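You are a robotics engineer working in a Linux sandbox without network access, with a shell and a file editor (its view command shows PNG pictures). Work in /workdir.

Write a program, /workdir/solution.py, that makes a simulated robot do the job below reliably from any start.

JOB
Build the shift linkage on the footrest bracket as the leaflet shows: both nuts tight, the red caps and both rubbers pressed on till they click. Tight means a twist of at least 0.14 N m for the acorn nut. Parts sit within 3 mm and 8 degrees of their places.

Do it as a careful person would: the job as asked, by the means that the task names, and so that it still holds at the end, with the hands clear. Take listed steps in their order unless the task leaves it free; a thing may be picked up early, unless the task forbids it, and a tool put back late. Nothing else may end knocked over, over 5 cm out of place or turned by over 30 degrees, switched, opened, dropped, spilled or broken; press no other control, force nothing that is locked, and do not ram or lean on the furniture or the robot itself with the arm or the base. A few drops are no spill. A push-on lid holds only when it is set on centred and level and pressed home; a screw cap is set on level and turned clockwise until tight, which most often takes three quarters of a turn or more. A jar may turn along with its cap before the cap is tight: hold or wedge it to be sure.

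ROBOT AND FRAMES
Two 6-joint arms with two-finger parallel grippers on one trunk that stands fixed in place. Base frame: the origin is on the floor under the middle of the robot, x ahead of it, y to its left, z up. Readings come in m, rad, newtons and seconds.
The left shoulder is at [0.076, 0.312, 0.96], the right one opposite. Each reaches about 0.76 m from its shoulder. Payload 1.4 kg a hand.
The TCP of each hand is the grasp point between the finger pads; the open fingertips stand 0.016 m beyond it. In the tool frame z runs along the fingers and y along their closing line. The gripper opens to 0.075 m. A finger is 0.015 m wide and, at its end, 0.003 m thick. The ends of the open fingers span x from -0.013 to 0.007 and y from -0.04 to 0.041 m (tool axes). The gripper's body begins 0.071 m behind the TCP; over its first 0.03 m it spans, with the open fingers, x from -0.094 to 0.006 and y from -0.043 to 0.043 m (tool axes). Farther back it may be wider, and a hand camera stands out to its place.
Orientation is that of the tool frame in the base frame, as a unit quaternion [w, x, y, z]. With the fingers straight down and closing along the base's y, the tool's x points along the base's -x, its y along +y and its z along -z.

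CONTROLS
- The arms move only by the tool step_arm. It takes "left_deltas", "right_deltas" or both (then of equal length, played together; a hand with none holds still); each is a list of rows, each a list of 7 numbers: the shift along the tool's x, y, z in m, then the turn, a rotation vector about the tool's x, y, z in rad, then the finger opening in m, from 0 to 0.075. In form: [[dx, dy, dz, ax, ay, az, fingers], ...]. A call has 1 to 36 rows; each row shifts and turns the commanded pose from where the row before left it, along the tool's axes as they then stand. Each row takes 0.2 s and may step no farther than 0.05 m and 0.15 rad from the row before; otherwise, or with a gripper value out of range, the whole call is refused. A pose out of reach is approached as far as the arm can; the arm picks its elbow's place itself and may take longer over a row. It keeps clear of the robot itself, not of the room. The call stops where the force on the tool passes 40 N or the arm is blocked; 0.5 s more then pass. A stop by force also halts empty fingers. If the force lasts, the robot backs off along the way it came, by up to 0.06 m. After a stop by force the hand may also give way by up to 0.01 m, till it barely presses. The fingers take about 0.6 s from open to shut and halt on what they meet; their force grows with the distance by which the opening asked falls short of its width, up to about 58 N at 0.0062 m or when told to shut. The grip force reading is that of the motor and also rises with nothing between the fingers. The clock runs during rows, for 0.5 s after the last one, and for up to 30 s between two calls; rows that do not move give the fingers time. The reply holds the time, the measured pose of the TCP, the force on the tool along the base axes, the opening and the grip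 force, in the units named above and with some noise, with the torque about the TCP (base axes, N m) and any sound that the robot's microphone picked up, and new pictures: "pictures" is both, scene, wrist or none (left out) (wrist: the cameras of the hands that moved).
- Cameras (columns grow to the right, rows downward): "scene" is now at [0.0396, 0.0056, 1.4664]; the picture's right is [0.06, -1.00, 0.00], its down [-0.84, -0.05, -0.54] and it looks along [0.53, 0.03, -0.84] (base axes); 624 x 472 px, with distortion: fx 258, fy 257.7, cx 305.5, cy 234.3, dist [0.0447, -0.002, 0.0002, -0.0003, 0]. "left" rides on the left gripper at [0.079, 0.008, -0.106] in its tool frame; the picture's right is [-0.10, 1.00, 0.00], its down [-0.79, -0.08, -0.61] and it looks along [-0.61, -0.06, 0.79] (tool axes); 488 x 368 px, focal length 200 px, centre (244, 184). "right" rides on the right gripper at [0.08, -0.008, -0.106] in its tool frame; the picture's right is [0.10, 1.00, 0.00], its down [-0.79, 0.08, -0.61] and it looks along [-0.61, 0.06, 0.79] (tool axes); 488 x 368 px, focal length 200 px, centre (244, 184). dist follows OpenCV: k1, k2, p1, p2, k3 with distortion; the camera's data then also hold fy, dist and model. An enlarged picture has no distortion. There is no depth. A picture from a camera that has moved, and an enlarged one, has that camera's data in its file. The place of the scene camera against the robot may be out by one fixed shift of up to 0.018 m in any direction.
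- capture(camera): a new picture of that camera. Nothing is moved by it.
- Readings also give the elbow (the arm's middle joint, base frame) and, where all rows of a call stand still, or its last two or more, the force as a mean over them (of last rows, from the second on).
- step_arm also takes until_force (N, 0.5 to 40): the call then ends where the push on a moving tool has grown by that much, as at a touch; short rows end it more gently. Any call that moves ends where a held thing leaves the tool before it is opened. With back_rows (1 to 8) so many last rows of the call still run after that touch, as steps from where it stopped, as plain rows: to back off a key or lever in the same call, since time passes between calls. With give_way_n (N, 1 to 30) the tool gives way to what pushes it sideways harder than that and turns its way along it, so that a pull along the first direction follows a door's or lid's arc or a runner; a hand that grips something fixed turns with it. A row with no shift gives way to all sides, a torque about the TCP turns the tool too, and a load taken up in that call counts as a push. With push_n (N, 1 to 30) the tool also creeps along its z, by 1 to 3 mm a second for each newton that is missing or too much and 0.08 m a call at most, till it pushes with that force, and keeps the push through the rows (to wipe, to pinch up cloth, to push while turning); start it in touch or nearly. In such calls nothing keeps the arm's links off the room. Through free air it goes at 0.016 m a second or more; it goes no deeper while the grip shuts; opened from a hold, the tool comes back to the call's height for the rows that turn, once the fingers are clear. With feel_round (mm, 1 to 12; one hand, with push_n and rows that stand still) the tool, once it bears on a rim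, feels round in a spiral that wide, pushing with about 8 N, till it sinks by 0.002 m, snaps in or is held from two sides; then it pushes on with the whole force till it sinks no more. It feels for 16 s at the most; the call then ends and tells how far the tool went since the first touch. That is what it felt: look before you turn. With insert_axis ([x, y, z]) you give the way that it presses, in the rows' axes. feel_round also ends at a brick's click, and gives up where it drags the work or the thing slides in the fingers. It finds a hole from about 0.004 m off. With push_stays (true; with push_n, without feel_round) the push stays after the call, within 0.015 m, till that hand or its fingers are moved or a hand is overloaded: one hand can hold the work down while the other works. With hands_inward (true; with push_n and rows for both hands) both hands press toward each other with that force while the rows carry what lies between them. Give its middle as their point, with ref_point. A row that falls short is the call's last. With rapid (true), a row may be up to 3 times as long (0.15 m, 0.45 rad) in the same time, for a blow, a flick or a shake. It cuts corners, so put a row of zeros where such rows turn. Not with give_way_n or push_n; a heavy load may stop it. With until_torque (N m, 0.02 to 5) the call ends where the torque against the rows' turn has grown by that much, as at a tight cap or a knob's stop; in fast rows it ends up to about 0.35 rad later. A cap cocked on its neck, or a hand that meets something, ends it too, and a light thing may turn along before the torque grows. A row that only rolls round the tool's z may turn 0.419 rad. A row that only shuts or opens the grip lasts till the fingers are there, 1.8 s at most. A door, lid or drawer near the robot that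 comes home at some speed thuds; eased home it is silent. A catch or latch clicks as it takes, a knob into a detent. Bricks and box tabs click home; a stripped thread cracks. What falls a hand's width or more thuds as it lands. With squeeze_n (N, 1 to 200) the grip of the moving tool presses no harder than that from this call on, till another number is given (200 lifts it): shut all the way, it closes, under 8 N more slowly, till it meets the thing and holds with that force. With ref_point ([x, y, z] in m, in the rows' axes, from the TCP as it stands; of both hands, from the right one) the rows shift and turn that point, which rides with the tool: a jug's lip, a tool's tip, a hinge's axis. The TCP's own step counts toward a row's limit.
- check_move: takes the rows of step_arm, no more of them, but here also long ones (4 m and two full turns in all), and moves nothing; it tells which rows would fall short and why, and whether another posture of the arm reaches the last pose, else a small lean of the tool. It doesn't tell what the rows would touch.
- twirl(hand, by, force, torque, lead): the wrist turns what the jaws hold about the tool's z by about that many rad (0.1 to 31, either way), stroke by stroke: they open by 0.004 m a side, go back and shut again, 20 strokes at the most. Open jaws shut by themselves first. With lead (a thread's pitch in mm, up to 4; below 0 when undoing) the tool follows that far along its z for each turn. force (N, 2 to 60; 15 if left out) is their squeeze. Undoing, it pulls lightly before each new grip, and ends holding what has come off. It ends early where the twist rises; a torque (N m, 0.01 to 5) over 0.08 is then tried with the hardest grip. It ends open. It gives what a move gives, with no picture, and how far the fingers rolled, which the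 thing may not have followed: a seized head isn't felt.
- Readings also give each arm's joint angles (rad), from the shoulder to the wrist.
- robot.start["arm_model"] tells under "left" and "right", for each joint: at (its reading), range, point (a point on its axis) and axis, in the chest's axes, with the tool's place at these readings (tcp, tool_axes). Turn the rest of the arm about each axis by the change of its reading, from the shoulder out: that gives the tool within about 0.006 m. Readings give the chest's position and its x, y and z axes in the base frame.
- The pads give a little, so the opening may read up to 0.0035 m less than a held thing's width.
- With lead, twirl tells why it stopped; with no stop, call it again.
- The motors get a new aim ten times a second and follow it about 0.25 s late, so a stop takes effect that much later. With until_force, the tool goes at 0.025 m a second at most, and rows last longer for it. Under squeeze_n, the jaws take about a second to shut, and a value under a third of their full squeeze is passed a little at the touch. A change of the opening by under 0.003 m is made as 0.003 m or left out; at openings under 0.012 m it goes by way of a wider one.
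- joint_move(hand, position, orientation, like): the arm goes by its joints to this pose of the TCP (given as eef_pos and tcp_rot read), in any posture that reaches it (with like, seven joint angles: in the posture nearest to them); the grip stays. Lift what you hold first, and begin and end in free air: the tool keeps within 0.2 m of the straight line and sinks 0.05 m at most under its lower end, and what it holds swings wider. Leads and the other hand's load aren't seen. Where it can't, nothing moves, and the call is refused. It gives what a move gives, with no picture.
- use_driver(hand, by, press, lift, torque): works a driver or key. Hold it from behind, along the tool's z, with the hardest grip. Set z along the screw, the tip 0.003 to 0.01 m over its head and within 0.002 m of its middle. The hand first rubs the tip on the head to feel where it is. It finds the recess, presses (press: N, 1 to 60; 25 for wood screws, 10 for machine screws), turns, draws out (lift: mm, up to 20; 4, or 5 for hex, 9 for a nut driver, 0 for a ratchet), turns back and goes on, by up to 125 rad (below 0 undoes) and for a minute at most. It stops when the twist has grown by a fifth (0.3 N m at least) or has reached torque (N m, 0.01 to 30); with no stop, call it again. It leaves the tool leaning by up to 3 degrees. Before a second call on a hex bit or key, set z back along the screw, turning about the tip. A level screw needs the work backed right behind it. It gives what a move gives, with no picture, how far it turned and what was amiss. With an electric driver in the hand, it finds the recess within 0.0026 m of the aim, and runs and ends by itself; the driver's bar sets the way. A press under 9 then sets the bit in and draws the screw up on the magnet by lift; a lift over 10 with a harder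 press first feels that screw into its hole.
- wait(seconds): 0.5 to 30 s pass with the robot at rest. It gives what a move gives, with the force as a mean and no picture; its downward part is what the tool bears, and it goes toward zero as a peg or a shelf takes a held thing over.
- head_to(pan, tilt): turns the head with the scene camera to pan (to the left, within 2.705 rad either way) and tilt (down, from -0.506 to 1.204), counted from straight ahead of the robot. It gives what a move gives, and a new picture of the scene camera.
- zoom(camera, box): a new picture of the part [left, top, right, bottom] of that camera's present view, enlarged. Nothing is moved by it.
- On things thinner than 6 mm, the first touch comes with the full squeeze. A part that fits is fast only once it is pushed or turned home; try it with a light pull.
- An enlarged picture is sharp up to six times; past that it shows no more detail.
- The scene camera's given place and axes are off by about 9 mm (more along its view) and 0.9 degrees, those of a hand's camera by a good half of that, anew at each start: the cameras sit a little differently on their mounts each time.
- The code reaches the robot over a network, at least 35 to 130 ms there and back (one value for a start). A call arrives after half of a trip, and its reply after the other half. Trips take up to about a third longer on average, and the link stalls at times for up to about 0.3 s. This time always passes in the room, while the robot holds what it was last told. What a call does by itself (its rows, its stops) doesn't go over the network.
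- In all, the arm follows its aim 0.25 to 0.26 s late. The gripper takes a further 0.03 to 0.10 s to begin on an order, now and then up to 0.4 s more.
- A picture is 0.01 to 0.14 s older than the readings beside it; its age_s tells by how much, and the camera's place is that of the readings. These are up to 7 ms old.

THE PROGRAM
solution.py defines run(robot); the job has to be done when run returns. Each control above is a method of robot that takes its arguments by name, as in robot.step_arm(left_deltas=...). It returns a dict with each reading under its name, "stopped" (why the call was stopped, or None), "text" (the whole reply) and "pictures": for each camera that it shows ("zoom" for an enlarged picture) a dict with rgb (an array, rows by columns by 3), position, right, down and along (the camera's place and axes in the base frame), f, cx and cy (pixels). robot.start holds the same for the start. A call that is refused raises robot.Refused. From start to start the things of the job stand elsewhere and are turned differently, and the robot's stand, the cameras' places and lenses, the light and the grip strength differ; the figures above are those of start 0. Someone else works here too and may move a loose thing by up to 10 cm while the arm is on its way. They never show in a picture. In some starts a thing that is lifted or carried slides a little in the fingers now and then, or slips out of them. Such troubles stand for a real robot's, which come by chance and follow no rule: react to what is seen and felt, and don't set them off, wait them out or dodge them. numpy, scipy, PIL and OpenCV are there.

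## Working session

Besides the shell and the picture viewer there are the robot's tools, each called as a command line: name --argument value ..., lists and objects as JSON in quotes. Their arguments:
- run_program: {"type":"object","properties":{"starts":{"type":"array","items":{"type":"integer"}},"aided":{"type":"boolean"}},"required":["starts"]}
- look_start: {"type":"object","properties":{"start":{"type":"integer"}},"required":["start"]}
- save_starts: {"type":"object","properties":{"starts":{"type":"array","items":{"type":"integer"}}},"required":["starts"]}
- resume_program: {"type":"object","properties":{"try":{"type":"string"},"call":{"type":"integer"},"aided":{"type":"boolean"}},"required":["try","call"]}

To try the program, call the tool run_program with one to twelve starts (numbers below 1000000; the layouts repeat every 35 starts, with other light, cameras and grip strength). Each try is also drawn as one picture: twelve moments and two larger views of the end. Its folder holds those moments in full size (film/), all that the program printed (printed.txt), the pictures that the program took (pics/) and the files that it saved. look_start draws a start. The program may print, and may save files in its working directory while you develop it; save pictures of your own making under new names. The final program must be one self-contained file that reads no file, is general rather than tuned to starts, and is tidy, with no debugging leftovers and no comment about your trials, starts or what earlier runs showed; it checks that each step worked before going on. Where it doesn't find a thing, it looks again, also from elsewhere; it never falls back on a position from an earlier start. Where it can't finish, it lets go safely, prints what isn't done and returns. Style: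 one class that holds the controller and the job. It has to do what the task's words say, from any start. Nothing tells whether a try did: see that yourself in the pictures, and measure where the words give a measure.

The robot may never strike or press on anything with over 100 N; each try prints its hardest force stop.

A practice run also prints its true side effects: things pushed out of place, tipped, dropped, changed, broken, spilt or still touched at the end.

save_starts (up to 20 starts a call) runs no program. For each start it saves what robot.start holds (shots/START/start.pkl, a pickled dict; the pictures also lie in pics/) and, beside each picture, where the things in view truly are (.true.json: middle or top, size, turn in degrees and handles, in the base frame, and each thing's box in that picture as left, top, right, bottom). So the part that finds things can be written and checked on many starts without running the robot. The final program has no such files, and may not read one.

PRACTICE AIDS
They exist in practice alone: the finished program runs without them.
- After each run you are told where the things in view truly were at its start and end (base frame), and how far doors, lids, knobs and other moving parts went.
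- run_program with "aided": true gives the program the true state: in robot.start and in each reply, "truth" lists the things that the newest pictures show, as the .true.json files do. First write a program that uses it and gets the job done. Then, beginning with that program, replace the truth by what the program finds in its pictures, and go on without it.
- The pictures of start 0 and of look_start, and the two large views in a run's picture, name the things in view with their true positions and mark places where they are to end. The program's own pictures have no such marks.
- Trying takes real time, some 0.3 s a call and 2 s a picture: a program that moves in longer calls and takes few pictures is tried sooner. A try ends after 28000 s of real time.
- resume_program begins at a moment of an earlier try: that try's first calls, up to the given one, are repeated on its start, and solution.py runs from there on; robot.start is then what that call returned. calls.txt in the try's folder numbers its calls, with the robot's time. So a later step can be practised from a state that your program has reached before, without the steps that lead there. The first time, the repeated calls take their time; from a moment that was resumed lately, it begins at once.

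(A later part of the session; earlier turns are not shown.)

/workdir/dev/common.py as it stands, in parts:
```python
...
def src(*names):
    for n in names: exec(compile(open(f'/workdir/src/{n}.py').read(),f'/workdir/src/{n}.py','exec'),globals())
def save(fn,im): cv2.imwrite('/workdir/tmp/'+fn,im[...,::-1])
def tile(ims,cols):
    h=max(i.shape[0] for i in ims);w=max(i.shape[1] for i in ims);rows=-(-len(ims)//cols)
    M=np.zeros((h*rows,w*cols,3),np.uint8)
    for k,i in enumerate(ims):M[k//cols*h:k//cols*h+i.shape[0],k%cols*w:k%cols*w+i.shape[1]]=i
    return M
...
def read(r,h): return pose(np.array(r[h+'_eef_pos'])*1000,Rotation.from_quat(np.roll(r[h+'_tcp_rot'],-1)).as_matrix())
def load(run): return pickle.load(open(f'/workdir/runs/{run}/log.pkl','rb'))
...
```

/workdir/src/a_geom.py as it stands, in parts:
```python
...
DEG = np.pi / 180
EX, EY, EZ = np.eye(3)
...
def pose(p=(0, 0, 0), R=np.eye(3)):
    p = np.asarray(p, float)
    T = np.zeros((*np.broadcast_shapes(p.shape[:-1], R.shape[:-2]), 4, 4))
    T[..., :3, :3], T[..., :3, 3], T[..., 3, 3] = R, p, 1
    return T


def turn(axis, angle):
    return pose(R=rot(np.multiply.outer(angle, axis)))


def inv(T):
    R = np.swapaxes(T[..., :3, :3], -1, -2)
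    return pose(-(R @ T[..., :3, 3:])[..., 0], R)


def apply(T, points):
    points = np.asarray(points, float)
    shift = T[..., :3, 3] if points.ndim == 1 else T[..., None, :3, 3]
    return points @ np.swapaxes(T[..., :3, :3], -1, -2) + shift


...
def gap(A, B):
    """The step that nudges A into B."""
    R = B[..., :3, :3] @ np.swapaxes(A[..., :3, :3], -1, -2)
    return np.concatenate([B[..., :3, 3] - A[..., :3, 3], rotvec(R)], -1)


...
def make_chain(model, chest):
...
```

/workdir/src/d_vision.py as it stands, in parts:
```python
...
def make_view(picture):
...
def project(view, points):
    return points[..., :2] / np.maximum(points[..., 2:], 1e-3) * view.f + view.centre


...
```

```bash
cd /workdir; cat src/e_find.py; cat dev/common.py dev/probe.py dev/k9.py dev/k5.py
```

```text
def sweep(view, shape, guesses, reach, screens=(), shrink=1, keep=4):
    """The best of several guesses (camera frame), each slid across the picture by up to reach pixels."""
    found = []
    for T in guesses:
        index, pixels, normals = outline(view, shape, T, screens, 3 + 2 * shrink)
        if len(index) > 10:
            shift, merit = best_shift(view, pixels, normals, reach, shrink)
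            middle = apply(T, shape.points[index]).mean(0)
            moved = middle + np.r_[shift, 0] * middle[2] / view.f
            found.append((merit / len(index) ** 0.5, pose(R=rot(np.cross(unit(middle), unit(moved)))) @ T))
    return [T for _, T in sorted(found, key=lambda item: -item[0])[:keep]]


def variations(T, middle, rolls, scales):
    """T (camera frame) rolled about the ray to a point of it, and moved along that ray."""
    ray = apply(T, middle)
    return [pose(ray * (scale - 1)) @ turn(unit(ray), roll) @ T for roll in rolls for scale in scales]


def find_carrier(views, carrier, doubt, mount, targets, screens, guesses, reach, shrink=1):
    """Like match, from a rough start: the first target, the station, is swept for in the first view."""
    covers = [(shape, inv(mount) @ place, -0.7) for shape, place in screens]
    best = (-1, carrier)
    for T in sweep(views[0], targets[0].shape, guesses, reach, covers, shrink):
        T, _ = match(views[:1], carrier, doubt, mount, targets, screens, (7, 5, 3, 2), inv(mount @ T))
        best = max(best, (targets[0].score, T), key=lambda item: item[0])
    return match(views, carrier, doubt, mount, targets, screens, (5, 3, 2, 2), best[1])


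def find_mount(sightings, nominal):
    """A hand camera's pose on its tool, from views of the fingers at known openings."""
    mount, doubt, scores = nominal, spread(4, 0.006), []
    for view, opening in sightings:
        fingers = target(make_shape(finger_solids(1, opening) + finger_solids(-1, opening)), EYE)
        guesses = [inv(mount @ pose([0, 0, depth])) for depth in (-8, -4, 0, 4, 8)]
        mount, information = find_carrier([view], mount, doubt, EYE, [fingers], (), guesses, 0.11 * view.f)
        doubt = np.linalg.inv(np.linalg.inv(doubt) + information / 4)
        scores.append(fingers.score)
    return mount, min(scores)


def plan_view(views, camera, area, scale=1.0):
    """The pictures of one camera joined into one that looks straight down on an area."""
    eye = camera[:3, 3]
    flat = pose(eye, np.diag([1.0, -1, -1]))
    size = (np.array([area[1] - area[0], area[3] - area[2]]) * scale).astype(int)
    view = Record(f=scale * eye[2], centre=np.array([eye[0] - area[0], area[3] - eye[1]]) * scale, size=size,
                  pose=flat, maps={}, tones=np.zeros((size[1], size[0], 3), np.float32))
    grid = np.dstack([*np.meshgrid(np.arange(size[0]), np.arange(size[1])), np.zeros(size[::-1])])
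    rays = (grid - np.r_[view.centre, -view.f]) @ (inv(camera) @ flat)[:3, :3].T
    for source in views:
        pixels = project(source, rays).astype(np.float32)
        inside = in_frame(source, pixels) | (source is views[0])
        view.tones[inside] = cv2.remap(source.tones, pixels, None, cv2.INTER_LINEAR,
                                       borderMode=cv2.BORDER_REPLICATE)[inside]
    return view


def silhouette(view, shape, T):
    mask = np.zeros(view.size[::-1], np.uint8)
    for s in shape.solids:
        cv2.fillConvexPoly(mask, cv2.convexHull(project(view, apply(T, s.corners)).round().astype(np.int32)), 1)
    return mask


def grown(image, radius):
    return cv2.dilate(image, cv2.getStructuringElement(cv2.MORPH_ELLIPSE, (2 * radius + 1,) * 2))


def blank(plan, shape, T):
    """Takes the edges of a known thing out of a plan view."""
    edge_maps(plan, 1)[:, grown(silhouette(plan, shape, inv(plan.pose) @ T), 2) > 0] = -0.02


def colour(plan, shape, T):
    """Log colour of a shape's inside, and of the ground round it."""
    mask = silhouette(plan, shape, inv(plan.pose) @ T)
    return [np.log(np.median(plan.tones[region > 0], axis=0) ** 2 / 256 - 7)
            for region in (mask, grown(mask, 8) - grown(mask, 3))]


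def candidates(plan, kind, rests, area):
    """Likely places of a part in a plan view: (merit, rest, pose of its ground frame), best first."""
    shape, found = SHAPES[kind], []
    columns, rows = (np.linspace(a, b, 2 * int(np.ceil((b - a) / 215)) + 1) for a, b in (area[:2], area[2:]))
    reach = max(columns[1] - columns[0], rows[1] - rows[0]) * plan.f / plan.pose[2, 3]
    for way in rests:
        radius = np.linalg.norm(apply(way.pose, shape.points)[:, :2], axis=1).max()
        yaws = [0] if way.period is None else np.linspace(0, way.period * DEG, int(way.period * radius / 250) + 3)[1:]
        for x in columns[1::2]:
            for y in rows[1::2]:
                for ground in pose([x, y, -1]) @ turn(EZ, yaws):
                    T = inv(plan.pose) @ ground @ way.pose
                    index, pixels, normals = outline(plan, shape, T, spacing=3 if radius < 30 else 5)
                    shift, merit = best_shift(plan, pixels, normals, reach)
                    depth = apply(T, shape.points[index])[:, 2].mean()
                    found.append((merit / len(index) ** 0.7, way, pose(np.r_[shift * [1, -1] * depth / plan.f, 0]) @ ground))
    return sorted(found, key=lambda item: -item[0])


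def on_ground(camera, ground):
    """A ground frame moved along the line of sight to the level of the tray or the mat."""
    eye, spot = camera[:3, 3], ground[:3, 3]
    level = ground_level(*spot[:2])
    return pose(eye + (spot - eye) * (eye[2] - level) / (eye[2] - spot[2]), ground[:3, :3])


import sys,pickle,glob,os,time,warnings
import numpy as np
np.set_printoptions(suppress=True,precision=2,linewidth=200)
def src(*names):
    for n in names: exec(compile(open(f'/workdir/src/{n}.py').read(),f'/workdir/src/{n}.py','exec'),globals())
def save(fn,im): cv2.imwrite('/workdir/tmp/'+fn,im[...,::-1])
def tile(ims,cols):
    h=max(i.shape[0] for i in ims);w=max(i.shape[1] for i in ims);rows=-(-len(ims)//cols)
    M=np.zeros((h*rows,w*cols,3),np.uint8)
    for k,i in enumerate(ims):M[k//cols*h:k//cols*h+i.shape[0],k%cols*w:k%cols*w+i.shape[1]]=i
    return M
def draw(v,items,scale=1.5):
    im=cv2.resize(v.rgb,None,fx=scale,fy=scale,interpolation=cv2.INTER_CUBIC)
    for u,col in items:
        for p in u: cv2.circle(im,tuple(np.round(((p+.5)*scale-.5)*16).astype(int)),11,col,-1,cv2.LINE_AA,4)
    return im
def read(r,h): return pose(np.array(r[h+'_eef_pos'])*1000,Rotation.from_quat(np.roll(r[h+'_tcp_rot'],-1)).as_matrix())
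def load(run): return pickle.load(open(f'/workdir/runs/{run}/log.pkl','rb'))
src('a_geom','b_shape','d_vision')
def plot(*ys,title='',size=(700,150)):
    im=np.full((size[1],size[0],3),255,np.uint8);lo=min(np.nanmin(y) for y in ys);hi=max(np.nanmax(y) for y in ys)+1e-9
    Y=lambda y:size[1]-8-(y-lo)/(hi-lo)*(size[1]-16)
    if lo<0<hi:cv2.line(im,(0,int(Y(0))),(size[0],int(Y(0))),(200,200,200))
    for y,c in zip(ys,[(0,0,220),(230,0,0),(0,150,0),(0,0,0),(200,120,0),(160,0,160)]):
        P=np.c_[np.linspace(45,size[0]-4,len(y)),Y(np.nan_to_num(np.array(y,float)))].round().astype(np.int32);cv2.polylines(im,[P],False,c,1,cv2.LINE_AA)
        for p in P:cv2.circle(im,tuple(p),1,c,-1)
    for t,o in((f'{hi:.2f}',(0,12)),(f'{lo:.2f}',(0,size[1]-4)),(title,(0,size[1]//2))):cv2.putText(im,t,o,0,.4,(0,0,0),1,cv2.LINE_AA)
    im[-1]=0;return im
import pickle
class Dev:
    def __init__(s,robot):
        s.robot=robot;s.r=dict(robot.start);s.log=[('start',{},robot.start,{})]
        s.C={h:make_chain(s.r['arm_model'][h],np.array(s.r['chest position'])) for h in HANDS}
        s.cmd={h:s.read(h) for h in HANDS};s.w={h:75 for h in HANDS}
    def call(s,name,**kw):
        r=getattr(s.robot,name)(**kw);s.r.update(r)
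        s.log.append((name,kw,r,{**{k:v for k,v in s.r.items() if k not in('pictures','text','arm_model')},'cmd':dict(s.cmd)}));return r
    def read(s,h):
        return pose(np.array(s.r[h+'_eef_pos'])*1000,Rotation.from_quat(np.roll(s.r[h+'_tcp_rot'],-1)).as_matrix())
    def rows(s,h,Ts,w=None,hold=0,**kw):
        if w is not None:s.w[h]=w
        rows=[]
        for T in Ts:
            D=inv(s.cmd[h])@T;rows.append([*map(float,D[:3,3]/1000),*map(float,rotvec(D[:3,:3])),s.w[h]/1000]);s.cmd[h]=T
        rows+=[[0]*6+[s.w[h]/1000]]*hold
        for i in range(0,len(rows),36):
            r=s.call('step_arm',**{h+'_deltas':rows[i:i+36]},**kw)
            if r['stopped']:print('STOP',r['stopped'])
        return r
    def go(s,h,T,**kw):
        c=s.C[h];a,b=backward(c,s.cmd[h]),backward(c,T)
        for n in range(1,80):
            Ts=forward(c,np.linspace(a,b,n+1))[0];g=gap(Ts[:-1],Ts[1:])
            if np.linalg.norm(g[:,:3],axis=1).max()<40 and np.linalg.norm(g[:,3:],axis=1).max()<.135:break
        return s.rows(h,[*Ts[1:-1],T],**kw)
    def zoom(s,cam,c,z):
        size=np.array(s.robot.start['pictures'][cam]['rgb'].shape[1::-1]);half=size/2/z;c=np.clip(c,half,size-half)
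        return s.call('zoom',camera=cam,box=[float(x) for x in(*(c-half),*(c+half))])
    def save(s): pickle.dump(s.log,open('log.pkl','wb'))
def station_of(r):
    for t in r['truth']:
        if t['name']=='washer rest':return np.array(t['centre'])*1000-[-75,255,7]
        if t['name']=='shift rod':return np.array(t['centre'])*1000-[120,-10,20]
MOUNT=pose([79.5,0,-106.2])
exec(open('/workdir/dev/common.py').read());src('c_parts','e_find')
heads=pickle.load(open('/workdir/tmp/heads.pkl','rb'));ims=[]
NAMES={'lever':'shift lever','peg rubber':'large foot peg rubber','arm':'shift arm','toe rubber':'small toe rubber','bushing':'pivot bushing','cap':'rod retaining cap','nut':'acorn nut'}
AREA=(-165,235,-420,420);res=[]
for run in list(heads)[int(sys.argv[1])::2]:
    L=load(run);H=heads[run];C=H['head'];t0=time.time()
    V=[make_view(e[2]['pictures']['zoom']) for e in L if e[0]=='zoom' and e[1]['camera']=='scene']
    plan=plan_view(V,C,np.add(AREA,[-30,50,-40,40]))
    blank(plan,STATION,EYE);blank(plan,SHAPES['rod'],pose([120,-10,16]));blank(plan,SHAPES['washer'],pose([-75,255,14]))
    grey=np.log(np.median(plan.tones[tuple(project(plan,apply(inv(plan.pose),np.c_[np.full(40,-45),np.linspace(-120,120,40),np.full(40,13)])).astype(int).T[::-1])],0)**2/256-7)
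    U=[]
    for kind in NAMES:
      for n in range(2 if kind in('cap','nut') else 1):
        tried=[]
        for merit,way,g in candidates(plan,kind,RESTS[kind],AREA):
            if any(way is w and np.abs(gap(g,g2)/[8,8,8,1,1,.5]).max()<1 for w,g2,*_ in tried):continue
            t=target(SHAPES[kind],on_ground(C,g)@way.pose,spread([5,5,.01],[1e-4,1e-4,.15]))
            match(V[1:],C,spread(0,0),EYE,[t],reaches=(6,4,3,2));tried.append((way,g,t,merit))
            if len(tried)==5:break
        def err(t):
            mid=apply(t.pose,(t.shape.points.max(0)+t.shape.points.min(0))/2)+H['S']
            e=min([(np.array(x['centre'])*1000-mid,x['yaw']) for x in H['things'] if x['name']==NAMES[kind]],key=lambda e:np.linalg.norm(e[0]))
            a=np.arctan2(t.pose[1,2],t.pose[0,2])/DEG+90 if abs(t.pose[2,2])<.5 else heading(t.pose)/DEG-90
            return np.r_[e[0],wrap(a-e[1],60 if kind=='nut' else 360) if way.period else 0]
        tried.sort(key=lambda x:-x[2].score);way,g,t,merit=tried[0];a,b=colour(plan,t.shape,t.pose)
        res.append((kind,f"{run[-7:]} {kind:10s} err {err(t).round(1)} sc {np.array([x[2].score for x in tried])} merit {np.array([x[3] for x in tried])} d {np.array([np.linalg.norm(x[2].pose[:2,3]-t.pose[:2,3]) for x in tried[1:]]).astype(int)} col {a-grey} {(a-b).mean():.2f}"))
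        blank(plan,t.shape,t.pose);U.append(outline(plan,t.shape,inv(plan.pose)@t.pose)[1])
    plan.rgb=np.clip(plan.tones**2/256,0,255).astype(np.uint8);ims.append(np.ascontiguousarray(np.rot90(draw(plan,[(np.vstack(U),(255,255,0))],1))))
print(time.time()-t0);print('\n'.join(x[1] for x in sorted(res)));save(f'{"ab"[int(sys.argv[1])]}.png',tile(ims,2))
exec(open('/workdir/dev/common.py').read());src('c_parts','e_find')
out={};ims=[]
for run in sorted(glob.glob('/workdir/runs/00[67]_*')):
  run=os.path.basename(run);L=load(run);t0=time.time()
  Z=[e for e in L if e[0]=='zoom' and e[1]['camera']=='scene'];V=[make_view(e[2]['pictures']['zoom']) for e in Z]
  th={}
  for e in L:
    for t in e[2].get('truth',[]):th[t['name'],round(t['centre'][1],2)]=t
  S=[np.array(t['centre'])*1000-[-75,255,7] for (n,_),t in th.items() if n=='washer rest'][0]
  v=V[0];st=target(STATION,EYE)
  guesses=[inv(v.pose)@pose([x,y,744])@turn(EZ,a) for x in(400,480,560) for y in(-80,20,120,220) for a in(-.06,0,.06)]
  W0=pose([480,60,744])
  T,H=find_carrier(V,EYE,spread(200,.1),inv(W0)@v.pose,[st],(),guesses,45,2)
  C=T@inv(W0)@v.pose;W=v.pose@inv(C)
  print(run,round(st.score,2),gap(pose(S),W)/[1,1,1,DEG,DEG,DEG],round(time.time()-t0,1))
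  out[run]=dict(head=C,S=S,things=list(th.values()))
  if len(ims)<6:ims+=[draw(x,[(outline(x,STATION,inv(C))[1],(0,255,0))],1) for x in(V[0],V[2],V[5])]
pickle.dump(out,open('/workdir/tmp/heads.pkl','wb'));save('a.png',tile(ims,3))
```

View /workdir/start0/pics/000_scene.png

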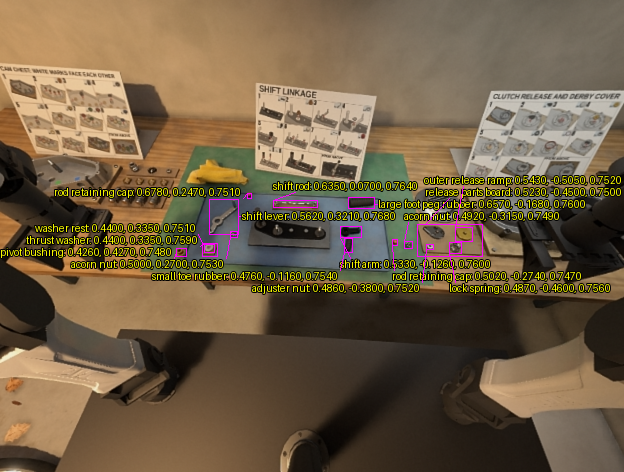

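View /workdir/tmp/a.png

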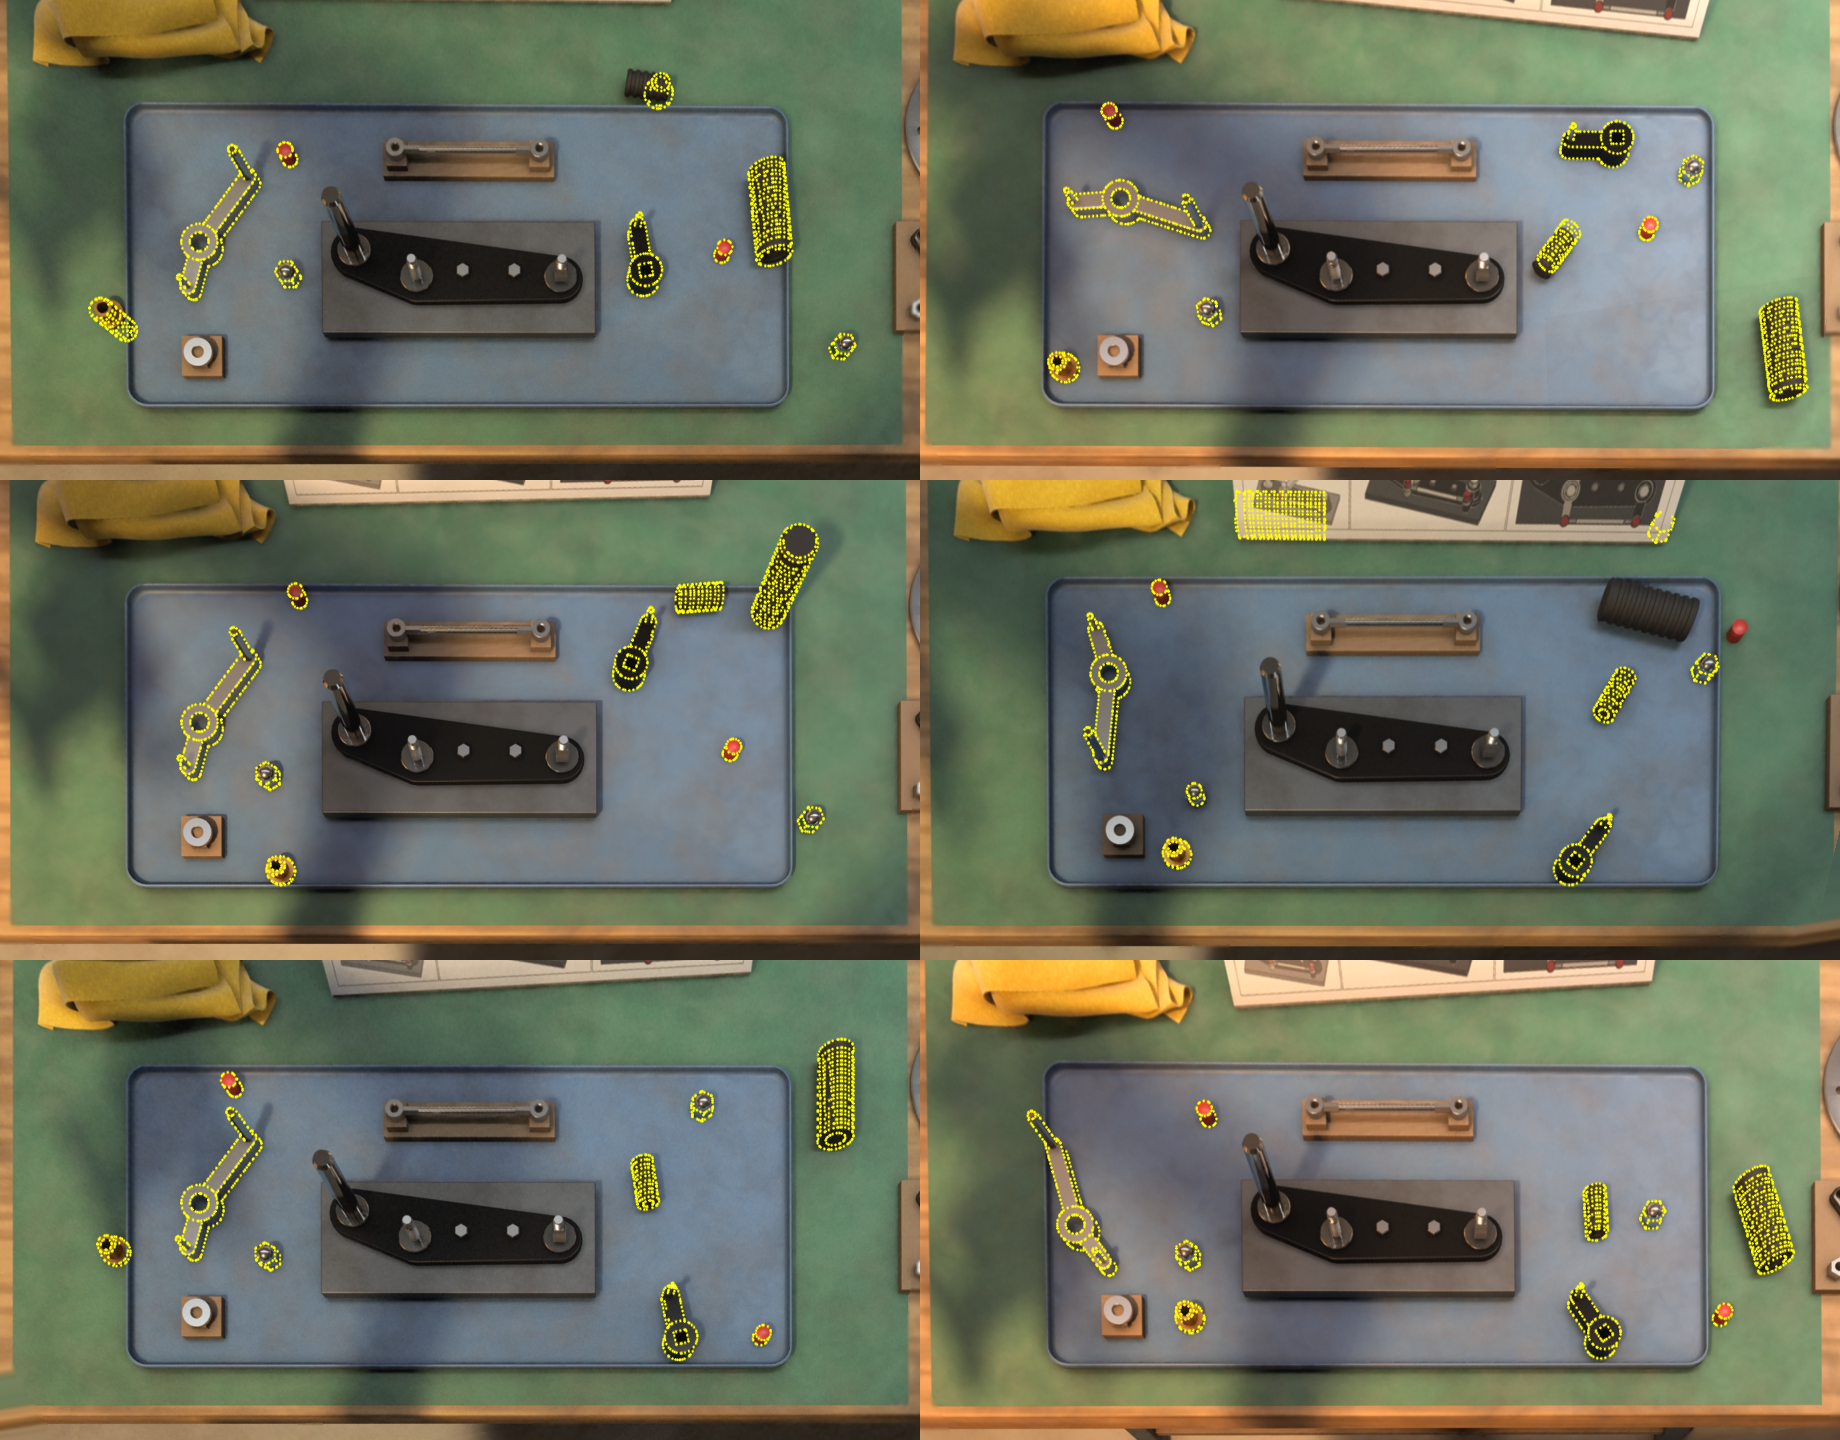

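```bash
cd /workdir; cat dev/k6.py dev/k7.py dev/e4.py dev/e5.py; ls runs/002_start0 runs/002_start0/pics runs/003_start0/pics| head -60; cat shots/0/pics/*scene.true.json | head -c 3500
```

```text
exec(open('/workdir/dev/common.py').read());src('c_parts','e_find')
from scipy.optimize import least_squares
heads=pickle.load(open('/workdir/tmp/heads.pkl','rb'));out=[];ims=[]
for run in list(heads)[int(sys.argv[1])::2]:
  L=load(run);st=L[0][2];S=heads[run]['S']
  for h in HANDS:
    t0=time.time();c=make_chain(st['arm_model'][h],np.array(st['chest position']))
    I=[i for i,e in enumerate(L) if e[0]=='zoom' and e[1]['camera']==h]
    sg=[(make_view(L[i][2]['pictures']['zoom']),L[i][3][h+'_width']*1000) for i in I[:2]]
    N=inv(read(L[I[0]][3],h))@sg[0][0].pose;N[:3,3]=[79.5,7.8 if h=='left' else -7.8,-106.2]
    M,sc=find_mount(sg,N);M1,_=find_mount(sg[:1],N)
    print(run,h,round(sc,2),gap(N,M)/[1,1,1,DEG,DEG,DEG],apply(M@inv(M1),[0,0,10])-[0,0,10],end=' ')
    obs=[];x=np.zeros(9)
    def model(x,q):return pose(x[6:]-S)@forward(c,q+x[:6])[0]
    for i in I[2:]:
        V=[make_view(L[i-1][2]['pictures'][h]),make_view(L[i][2]['pictures']['zoom'])];q=backward(c,read(L[i][3],h))
        T0=model(x,q);s=target(STATION,EYE)
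        G=variations(inv(T0@M),[0,0,20],(-.08,-.04,0,.04,.08),(.93,1,1.07))
        T,H=find_carrier(V,T0,spread(20,.08),M,[s],hand_screens(75),G,35)
        obs.append(dict(run=run,h=h,q=q,T=T,H=H,M=M,N=N,sc=s.score,i=i,c=c,S=S,qc=backward(c,L[i][3]['cmd'][h]),pred=gap(T0,T)))
        ok=[o for o in obs if o['sc']>.4]
        if ok:x=least_squares(lambda x:np.r_[(gap(model(x,np.array([o['q'] for o in ok])),np.array([o['T'] for o in ok]))*[.5,.5,.5,150,150,150]).ravel(),x[:6]/.04,x[6:]/8],x,x_scale=[.01]*6+[5]*3).x
    print(np.array([o['sc'] for o in obs]),round(time.time()-t0,1),flush=True);out+=obs
pickle.dump([{**o,'c':vars(o['c'])} for o in out],open(f'/workdir/tmp/hands{sys.argv[1]}.pkl','wb'))
exec(open('/workdir/dev/common.py').read())
from scipy.optimize import least_squares
O=sum([pickle.load(open(f'/workdir/tmp/hands{k}.pkl','rb')) for k in(0,1)],[])
G={}
for o in O:G.setdefault((o['run'],o['h']),[]).append(o)
def loads(c,q):
    T,J=forward(c,q);com=apply(T,[-35,0,-120])-T[...,:3,3]
    tau=(J[...,2,:]+np.cross(np.swapaxes(J[...,3:,:],-1,-2),com[...,None,:])[...,2])/300
    return tau
def feats(mode,o):
    c=Record(**o[0]['c']);q=np.array([x['q'] for x in o]);tau=loads(c,q);lag=np.array([x['qc'] for x in o])-q
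    F=[];S=[]
    def add(j,f,s):
        a=np.zeros((len(q),6));a[:,j]=f;F.append(a);S.append(s)
    for j in range(6):add(j,1,.04)
    if 's' in mode:
        for j in(1,2,3,4):add(j,tau[:,j],.02)
    if 'b' in mode:
        for j in range(6):add(j,np.tanh(lag[:,j]/.003),.004)
    if 'g' in mode:
        for j in(3,4,5):add(j,np.tanh(tau[:,j]/.02),.004)
    if 'k' in mode:
        for j in range(6):add(j,q[:,j]-q[:,j].mean(),.01)
    if 'c' in mode:
        for j in range(6):add(j,np.sin(q[:,j]),.01);add(j,np.cos(q[:,j]),.01)
    return c,q,np.stack(F,-1),np.array(S)
for mode in('','t','st','sbt','sgt','skt','sct','stB','sbtB'):
    R=[];X=[]
    for key,o in G.items():
        c,q,F,S=feats(mode,o);n=len(S);T=np.array([x['T'] for x in o]);S0=o[0]['S']
        sig=np.r_[S,np.array([5,5,5,.004,.004,.004]) if 'B' in mode else np.full(6,1e-6),np.array([1.5,1.5,1.5,.008,.008,.008]) if 't' in mode else np.full(6,1e-6)]
        def res(x):
            x=x*sig;P=nudged(pose(-S0),x[n:n+6])@forward(c,q+F@x[:n])[0]@nudged(EYE,x[n+6:])
            return np.r_[(gap(P,T)/[.7,.7,.7,.003,.003,.003]).ravel(),x/sig]
        s=least_squares(res,np.zeros(n+12));J=s.jac;Hm=J@np.linalg.solve(J.T@J,J.T)
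        for i in range(len(o)):
            k=slice(6*i,6*i+6);R.append(np.r_[s.fun[k],np.linalg.solve(np.eye(6)-Hm[k,k],s.fun[k])]*np.tile([.7,.7,.7,.003/DEG,.003/DEG,.003/DEG],2))
        X.append(s.x*sig/np.r_[np.full(n,DEG),1,1,1,DEG,DEG,DEG,1,1,1,DEG,DEG,DEG])
    R=np.array(R);X=np.array(X);print(f'{mode:5s}','fit',R[:,:6].std(0),'loo',R[:,6:].std(0))
    if mode in('st','sbtB'):print(' mean',X.mean(0));print(' std ',X.std(0))
def run(robot):
    d=Dev(robot);rng=np.random.default_rng(int(abs(robot.start['left_eef_pos'][0]*1e4)))
    park={h:pose([230,sg*500,1000])@downward(sg*.5) for h,sg in(('left',1),('right',-1))}
    print({h:d.read(h)[:3,3] for h in HANDS})
    for h in HANDS:d.go(h,park[h])
    r=d.call('head_to',pan=0.15,tilt=0.98);S=station_of(r);v=make_view(r['pictures']['scene']);print(S)
    d.zoom('scene',v.centre,1.8*258/v.f)
    for x in(-70,130):
        for y in(-290,0,290):d.zoom('scene',project(v,apply(inv(v.pose),S+[x,y,0])),1400/v.f)
    for h in HANDS:
        c=d.C[h];n=0
        d.call('capture',camera=h);d.zoom(h,(244,230),2.2)
        d.rows(h,[],w=24,hold=5);d.zoom(h,(244,200),3);d.w[h]=75
        while n<12:
            P=S+[rng.uniform(-110,60),rng.uniform(-150,170),rng.uniform(90,200)]
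            yaw=np.arctan2(*(P-c.points[0])[1::-1]);lean=rng.uniform(-10,45)*DEG
            T=pose(P)@turn(EZ,yaw+rng.uniform(-1.7,1.7))@downward(0,lean)
            if np.hypot(*(P-S-[20,100,0])[:2])<150 and P[2]-S[2]<160:continue
            q=backward(c,T)
            if not joint_room(c,q)>.1 or q[2]>2.8:continue
            a=backward(c,d.cmd[h]);Ts=forward(c,np.linspace(a,q,30))[0]
            pts=apply(Ts,np.array([[0,40,16],[0,-40,16],[-100,40,-53],[-100,-40,-53],[90,0,-95],[-50,0,-25]]))-S
            if (pts[...,2]<np.where(np.hypot(pts[...,0]-20,pts[...,1]-100)<90,140,72)).any():continue
            p0=robot.start['pictures'][h];X=inv(Dev(robot).read(h))@make_view(p0).pose
            u=project(make_view(p0),apply(inv(T@X),S+[0,0,20]))
            if np.abs(u-[244,184]).max()>130:continue
            n+=1;d.go(h,T,hold=1,pictures='wrist');d.zoom(h,u,2)
        d.go(h,raised(d.cmd[h],20));d.go(h,park[h])
    d.save()
def run(robot):
    d=Dev(robot);S=np.array([515,80,744.]);h='left'
    d.call('head_to',pan=0.15,tilt=0.98)
    T0=pose(S+[-5,40,85])@downward(0.2,12*DEG)
    d.go(h,raised(T0,100));d.go(h,T0,hold=2,pictures='wrist')
    for ax,amp,n in((0,4,8),(1,4,8),(2,5,8),(5,.03,6)):
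        seq=np.r_[np.linspace(0,1,n+1)[1:],np.linspace(1,-1,2*n+1)[1:],np.linspace(-1,0,n+1)[1:]]*amp
        for k,x in enumerate(seq):
            s=np.zeros(6);s[ax]=x
            d.rows(h,[nudged(T0,s)],pictures='wrist' if k%2 else 'none');d.log[-1][3]['tag']=(ax,x)
    rng=np.random.default_rng(0)
    for k in range(30):
        s=rng.normal(size=6)*[8,8,6,.03,.03,.1]
        d.go(h,nudged(T0,s),pictures='wrist');d.log[-1][3]['tag']=(6,k)
        if k<4:d.call('wait',seconds=1.0);d.log[-1][3]['tag']=(7,k)
    d.go(h,raised(T0,100))
    d.save()
runs/002_start0:
calls.txt
film
film.png
pics
printed.txt
solution.py

runs/002_start0/pics:
000_left.json
000_left.png
000_right.json
000_right.png
000_scene.json
000_scene.png
001_zoom.json
001_zoom.png
002_zoom.json
002_zoom.png
003_zoom.json
003_zoom.png
004_zoom.json
004_zoom.png
005_zoom.json
005_zoom.png
006_zoom.json
006_zoom.png
007_zoom.json
007_zoom.png
008_zoom.json
008_zoom.png
009_zoom.json
009_zoom.png

runs/003_start0/pics:
000_left.json
000_left.png
000_right.json
000_right.png
000_scene.json
000_scene.png
114_left.json
114_left.png
116_zoom.json
116_zoom.png
117_left.json
117_left.png
117_scene.json
117_scene.png
118_zoom.json
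118_zoom.png
119_left.json
119_left.png
120_zoom.json
120_zoom.png
121_left.json
121_left.png
122_zoom.json
122_zoom.png
123_zoom.json
{"time_s": 0.0, "things": [{"name": "pivot bushing", "centre": [0.426, 0.427, 0.748], "size": [0.028, 0.027, 0.016], "yaw": 52.0, "tilt": 0, "foot_top_z": [0.74, 0.756], "box": [176, 248, 186, 256]}, {"name": "shift lever", "centre": [0.562, 0.321, 0.768], "size": [0.056, 0.136, 0.048], "yaw": -105.0, "tilt": 0, "foot_top_z": [0.744, 0.792], "box": [209, 199, 238, 234]}, {"name": "thrust washer", "centre": [0.44, 0.335, 0.759], "size": [0.028, 0.027, 0.003], "yaw": -90.0, "tilt": 0, "foot_top_z": [0.758, 0.761], "box": [204, 244, 214, 252]}, {"name": "shift arm", "centre": [0.533, -0.126, 0.76], "size": [0.032, 0.069, 0.033], "yaw": 9.0, "tilt": 0, "foot_top_z": [0.744, 0.777], "box": [340, 226, 361, 237]}, {"name": "shift rod", "centre": [0.635, 0.07, 0.764], "size": [0.158, 0.017, 0.008], "yaw": -90.0, "tilt": 0, "foot_top_z": [0.76, 0.768], "box": [273, 200, 317, 207]}, {"name": "acorn nut", "centre": [0.5, 0.27, 0.753], "size": [0.019, 0.022, 0.019], "yaw": -90.0, "tilt": 0, "foot_top_z": [0.744, 0.763], "box": [230, 231, 237, 237]}, {"name": "acorn nut", "centre": [0.492, -0.315, 0.749], "size": [0.019, 0.022, 0.019], "yaw": 164.0, "tilt": 0, "foot_top_z": [0.74, 0.759], "box": [404, 241, 412, 248]}, {"name": "rod retaining cap", "centre": [0.678, 0.247, 0.751], "size": [0.015, 0.015, 0.014], "yaw": 144.0, "tilt": 0, "foot_top_z": [0.744, 0.758], "box": [247, 193, 251, 198]}, {"name": "rod retaining cap", "centre": [0.502, -0.274, 0.747], "size": [0.015, 0.015, 0.014], "yaw": 4.0, "tilt": 0, "foot_top_z": [0.74, 0.755], "box": [392, 239, 397, 245]}, {"name": "small toe rubber", "centre": [0.476, -0.116, 0.754], "size": [0.022, 0.021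, 0.043], "yaw": -101.0, "tilt": 90, "foot_top_z": [0.744, 0.765], "box": [344, 238, 352, 252]}, {"name": "large foot peg rubber", "centre": [0.657, -0.168, 0.76], "size": [0.034, 0.032, 0.087], "yaw": -170.0, "tilt": 90, "foot_top_z": [0.744, 0.776], "box": [348, 197, 374, 208]}, {"name": "lock spring", "centre": [0.487, -0.46, 0.756], "size": [0.032, 0.03, 0.017], "yaw": -90.0, "tilt": 0, "foot_top_z": [0.748, 0.765], "box": [449, 242, 461, 253]}, {"name": "washer rest", "centre": [0.44, 0.335, 0.751], "size": [0.04, 0.04, 0.014], "yaw": -90.0, "tilt": 0, "foot_top_z": [0.744, 0.758], "box": [202, 243, 217, 256]}, {"name": "adjuster nut", "centre": [0.486, -0.38, 0.752], "size": [0.017, 0.02, 0.009], "yaw": -90.0, "tilt": 0, "foot_top_z": [0.748, 0.757], "box": [426, 244, 433, 249]}, {"name": "release parts board", "centre": [0.523, -0.45, 0.75], "size": [0.18, 0.11, 0.02], "yaw": -90.0, "tilt": 0, "foot_top_z": [0.74, 0.76], "box": [417, 224, 482, 256]}, {"name": "outer release ramp", "centre": [0.543, -0.505, 0.752], "size": [0.05, 0.05, 0.008], "yaw": -90.0, "tilt": 0, "foot_top_z": [0.748, 0.756], "box": [455, 227, 472, 241]}]}
```

```bash
cd /workdir; cat runs/002_start0/calls.txt | head -20; python3 -c "
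import cv2,numpy as np
ims=[cv2.imread(f'runs/002_start0/pics/00{k}_zoom.png') for k in range(1,5)]
print([i.shape for i in ims])
cv2.imwrite('tmp/a.png',np.vstack([np.hstack(ims[:2]),np.hstack(ims[2:])]))"
```

```text
1 0.1 s zoom
2 0.2 s zoom
3 0.3 s zoom
4 0.4 s zoom
5 0.5 s zoom
6 0.6 s zoom
7 0.7 s zoom
8 0.8 s zoom
9 0.8 s zoom
[(471, 624, 3), (471, 624, 3), (471, 624, 3), (471, 624, 3)]
```

View /workdir/tmp/a.png

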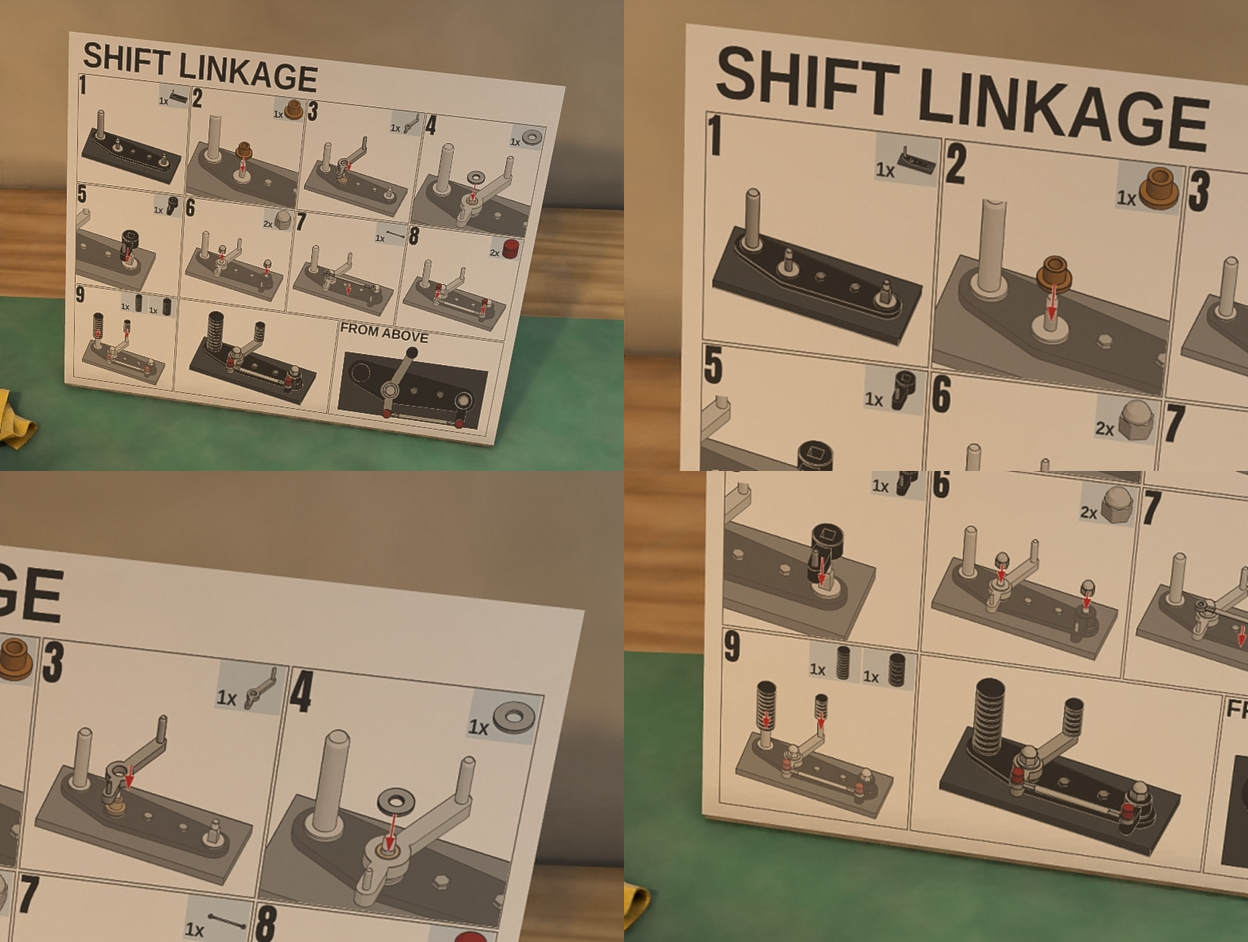

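```bash
cd /workdir; cat > dev/n1.py <<'E'
exec(open('/workdir/dev/common.py').read());src('c_parts','e_find')
from scipy.optimize import least_squares
heads=pickle.load(open('/workdir/tmp/heads.pkl','rb'))
G=[]
for run in list(heads)[:6]:
    L=load(run)
    for e in L:
        if e[0]=='step_arm':
            h='left' if 'left_deltas' in e[1] else 'right';G.append(gap(read(e[3],h),e[3]['cmd'][h])/[1,1,1,DEG,DEG,DEG])
G=np.array(G);print(G.mean(0),G.std(0),abs(G).max(0))
st=L[0][2];c=make_chain(st['arm_model']['left'],np.array(st['chest position']));print(c.limits.T,c.points,c.tool[:3,3],c.wrist)
print([e[2]['text'] for e in L if e[0]=='step_arm'][3])
# leaflet
ims=[]
for run in heads:
    L=load(run);v=[make_view(e[2]['pictures']['zoom']) for e in L if e[0]=='zoom' and e[1]['camera']=='scene'][0];C=heads[run]['head']
    ims.append(v.rgb)
    lg=np.log(v.rgb.astype(np.float32)+4);u=project(v,apply(inv(C),np.array([[300,0,60.]])))[0].astype(int)
    m=((lg[...,0]>np.percentile(lg[u[1]-15:u[1]+15,u[0]-30:u[0]+30,0],85)-.2)&(lg[...,2]>np.percentile(lg[u[1]-15:u[1]+15,u[0]-30:u[0]+30,2],85)-.2)).astype(np.uint8)
    cs=[k for k in cv2.findContours(cv2.morphologyEx(m,cv2.MORPH_CLOSE,np.ones((3,3))),cv2.RETR_EXTERNAL,cv2.CHAIN_APPROX_NONE)[0] if cv2.pointPolygonTest(cv2.convexHull(k),tuple(map(float,u)),False)>0]
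    if not cs:continue
    q=cv2.approxPolyDP(cv2.convexHull(max(cs,key=len)),8,True)[:,0].astype(float)
    if len(q)!=4:print(run,len(q));continue
    q=q[np.argsort(q[:,1])];q=np.r_[q[:2][np.argsort(q[:2,0])],q[2:][np.argsort(q[2:,0])]]
    def P(x):return apply(pose([x[0],x[1],-4])@turn(EZ,x[2])@turn(EY,x[3]),np.array([[0,x[4]/2,x[5]],[0,-x[4]/2,x[5]],[0,x[4]/2,0],[0,-x[4]/2,0]]))
    s=least_squares(lambda x:(project(v,apply(inv(C),P(x)))-q).ravel(),[250,0,0,.4,400,280]);print(run,s.x/[1,1,DEG,DEG,1,1],s.cost)
save('a.png',tile(ims[:4],2))
E
OMP_NUM_THREADS=1 python3 dev/n1.py
```

```text
[ 0.06 -0.06  0.42  0.02 -0.11 -0.07] [1.36 1.26 2.25 0.31 0.28 0.33] [4.43 4.33 7.63 0.76 0.83 0.86]
[[-2.58 -1.54  0.03 -1.54  0.03 -2.06]
 [ 3.02  2.06  3.05  1.54  3.11  2.06]] [[  60.2  300.   919.1]
 [  79.3  294.1  960. ]
 [ 143.8  274.1 1215.2]
 [ 384.7  199.5 1208.4]
 [ 422.8  187.7 1134.6]
 [ 385.3  199.5 1099.1]] [342.2 199.7 967.8] [ 385.07  199.44 1134.37]
time_s: 10.7
left_eef_pos: [0.3826, 0.1568, 0.9429]
left_tcp_rot: [-0.033, 0.479, 0.877, 0.017]
left_ft_force: [0.3, 0.5, 1.0]
left_torque: [-0.06, -0.02, 0.05]
left_width: 0.0751
left_grip_force: 0.0
left_joint angles: [0.496, 0.532, 0.0, 1.311, 1.365, 1.606, -0.504]
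left_elbow: [0.196, 0.227, 1.1869]
right_eef_pos: [0.2302, -0.4987, 1.0007]
right_tcp_rot: [-0.002, 0.243, 0.97, 0.0]
right_ft_force: [0.0, 0.1, -0.5]
right_torque: [0.03, 0.01, 0.03]
right_width: 0.0751
right_grip_force: 0.1
right_joint angles: [-0.808, 0.122, 0.0, 1.614, 1.407, 1.574, -0.318]
right_elbow: [0.096, -0.3381, 1.222]
left joints allow a turn about the tool's z of: [1.571, -2.618]
chest position: [0.0002, 0.0, 0.96]
chest axes: [[1.0, 0.0, 0.0], [0.0, 1.0, 0.0], [0.0, 0.0, 1.0]]
head pan, tilt: [0.148, 0.979]
006_start1 [299.87   1.16  -1.64  28.7  425.13 291.62] 10.048439678987783
006_start2 5
006_start3 [ 274.16 -111.67   -4.91   28.13  421.51  295.96] 11.583322403206768
007_start11 5
007_start13 [270.75 -38.94   1.07  29.64 420.59 299.38] 0.24140643032908554
007_start14 [207.73 -74.55  -0.3   29.23 426.93 300.52] 0.6554453679237001
007_start15 [232.13 -72.51  -0.42  28.58 428.63 304.23] 0.21101821124031694
007_start17 [237.69 -98.07  -4.86  28.02 419.67 293.23] 12.648765664199768
007_start5 5
007_start6 [280.89 -65.93   6.93  27.81 423.61 290.4 ] 3.166472641349506
007_start8 [257.14 -67.17   5.33  25.46 414.75 283.22] 28.200720315012248
```

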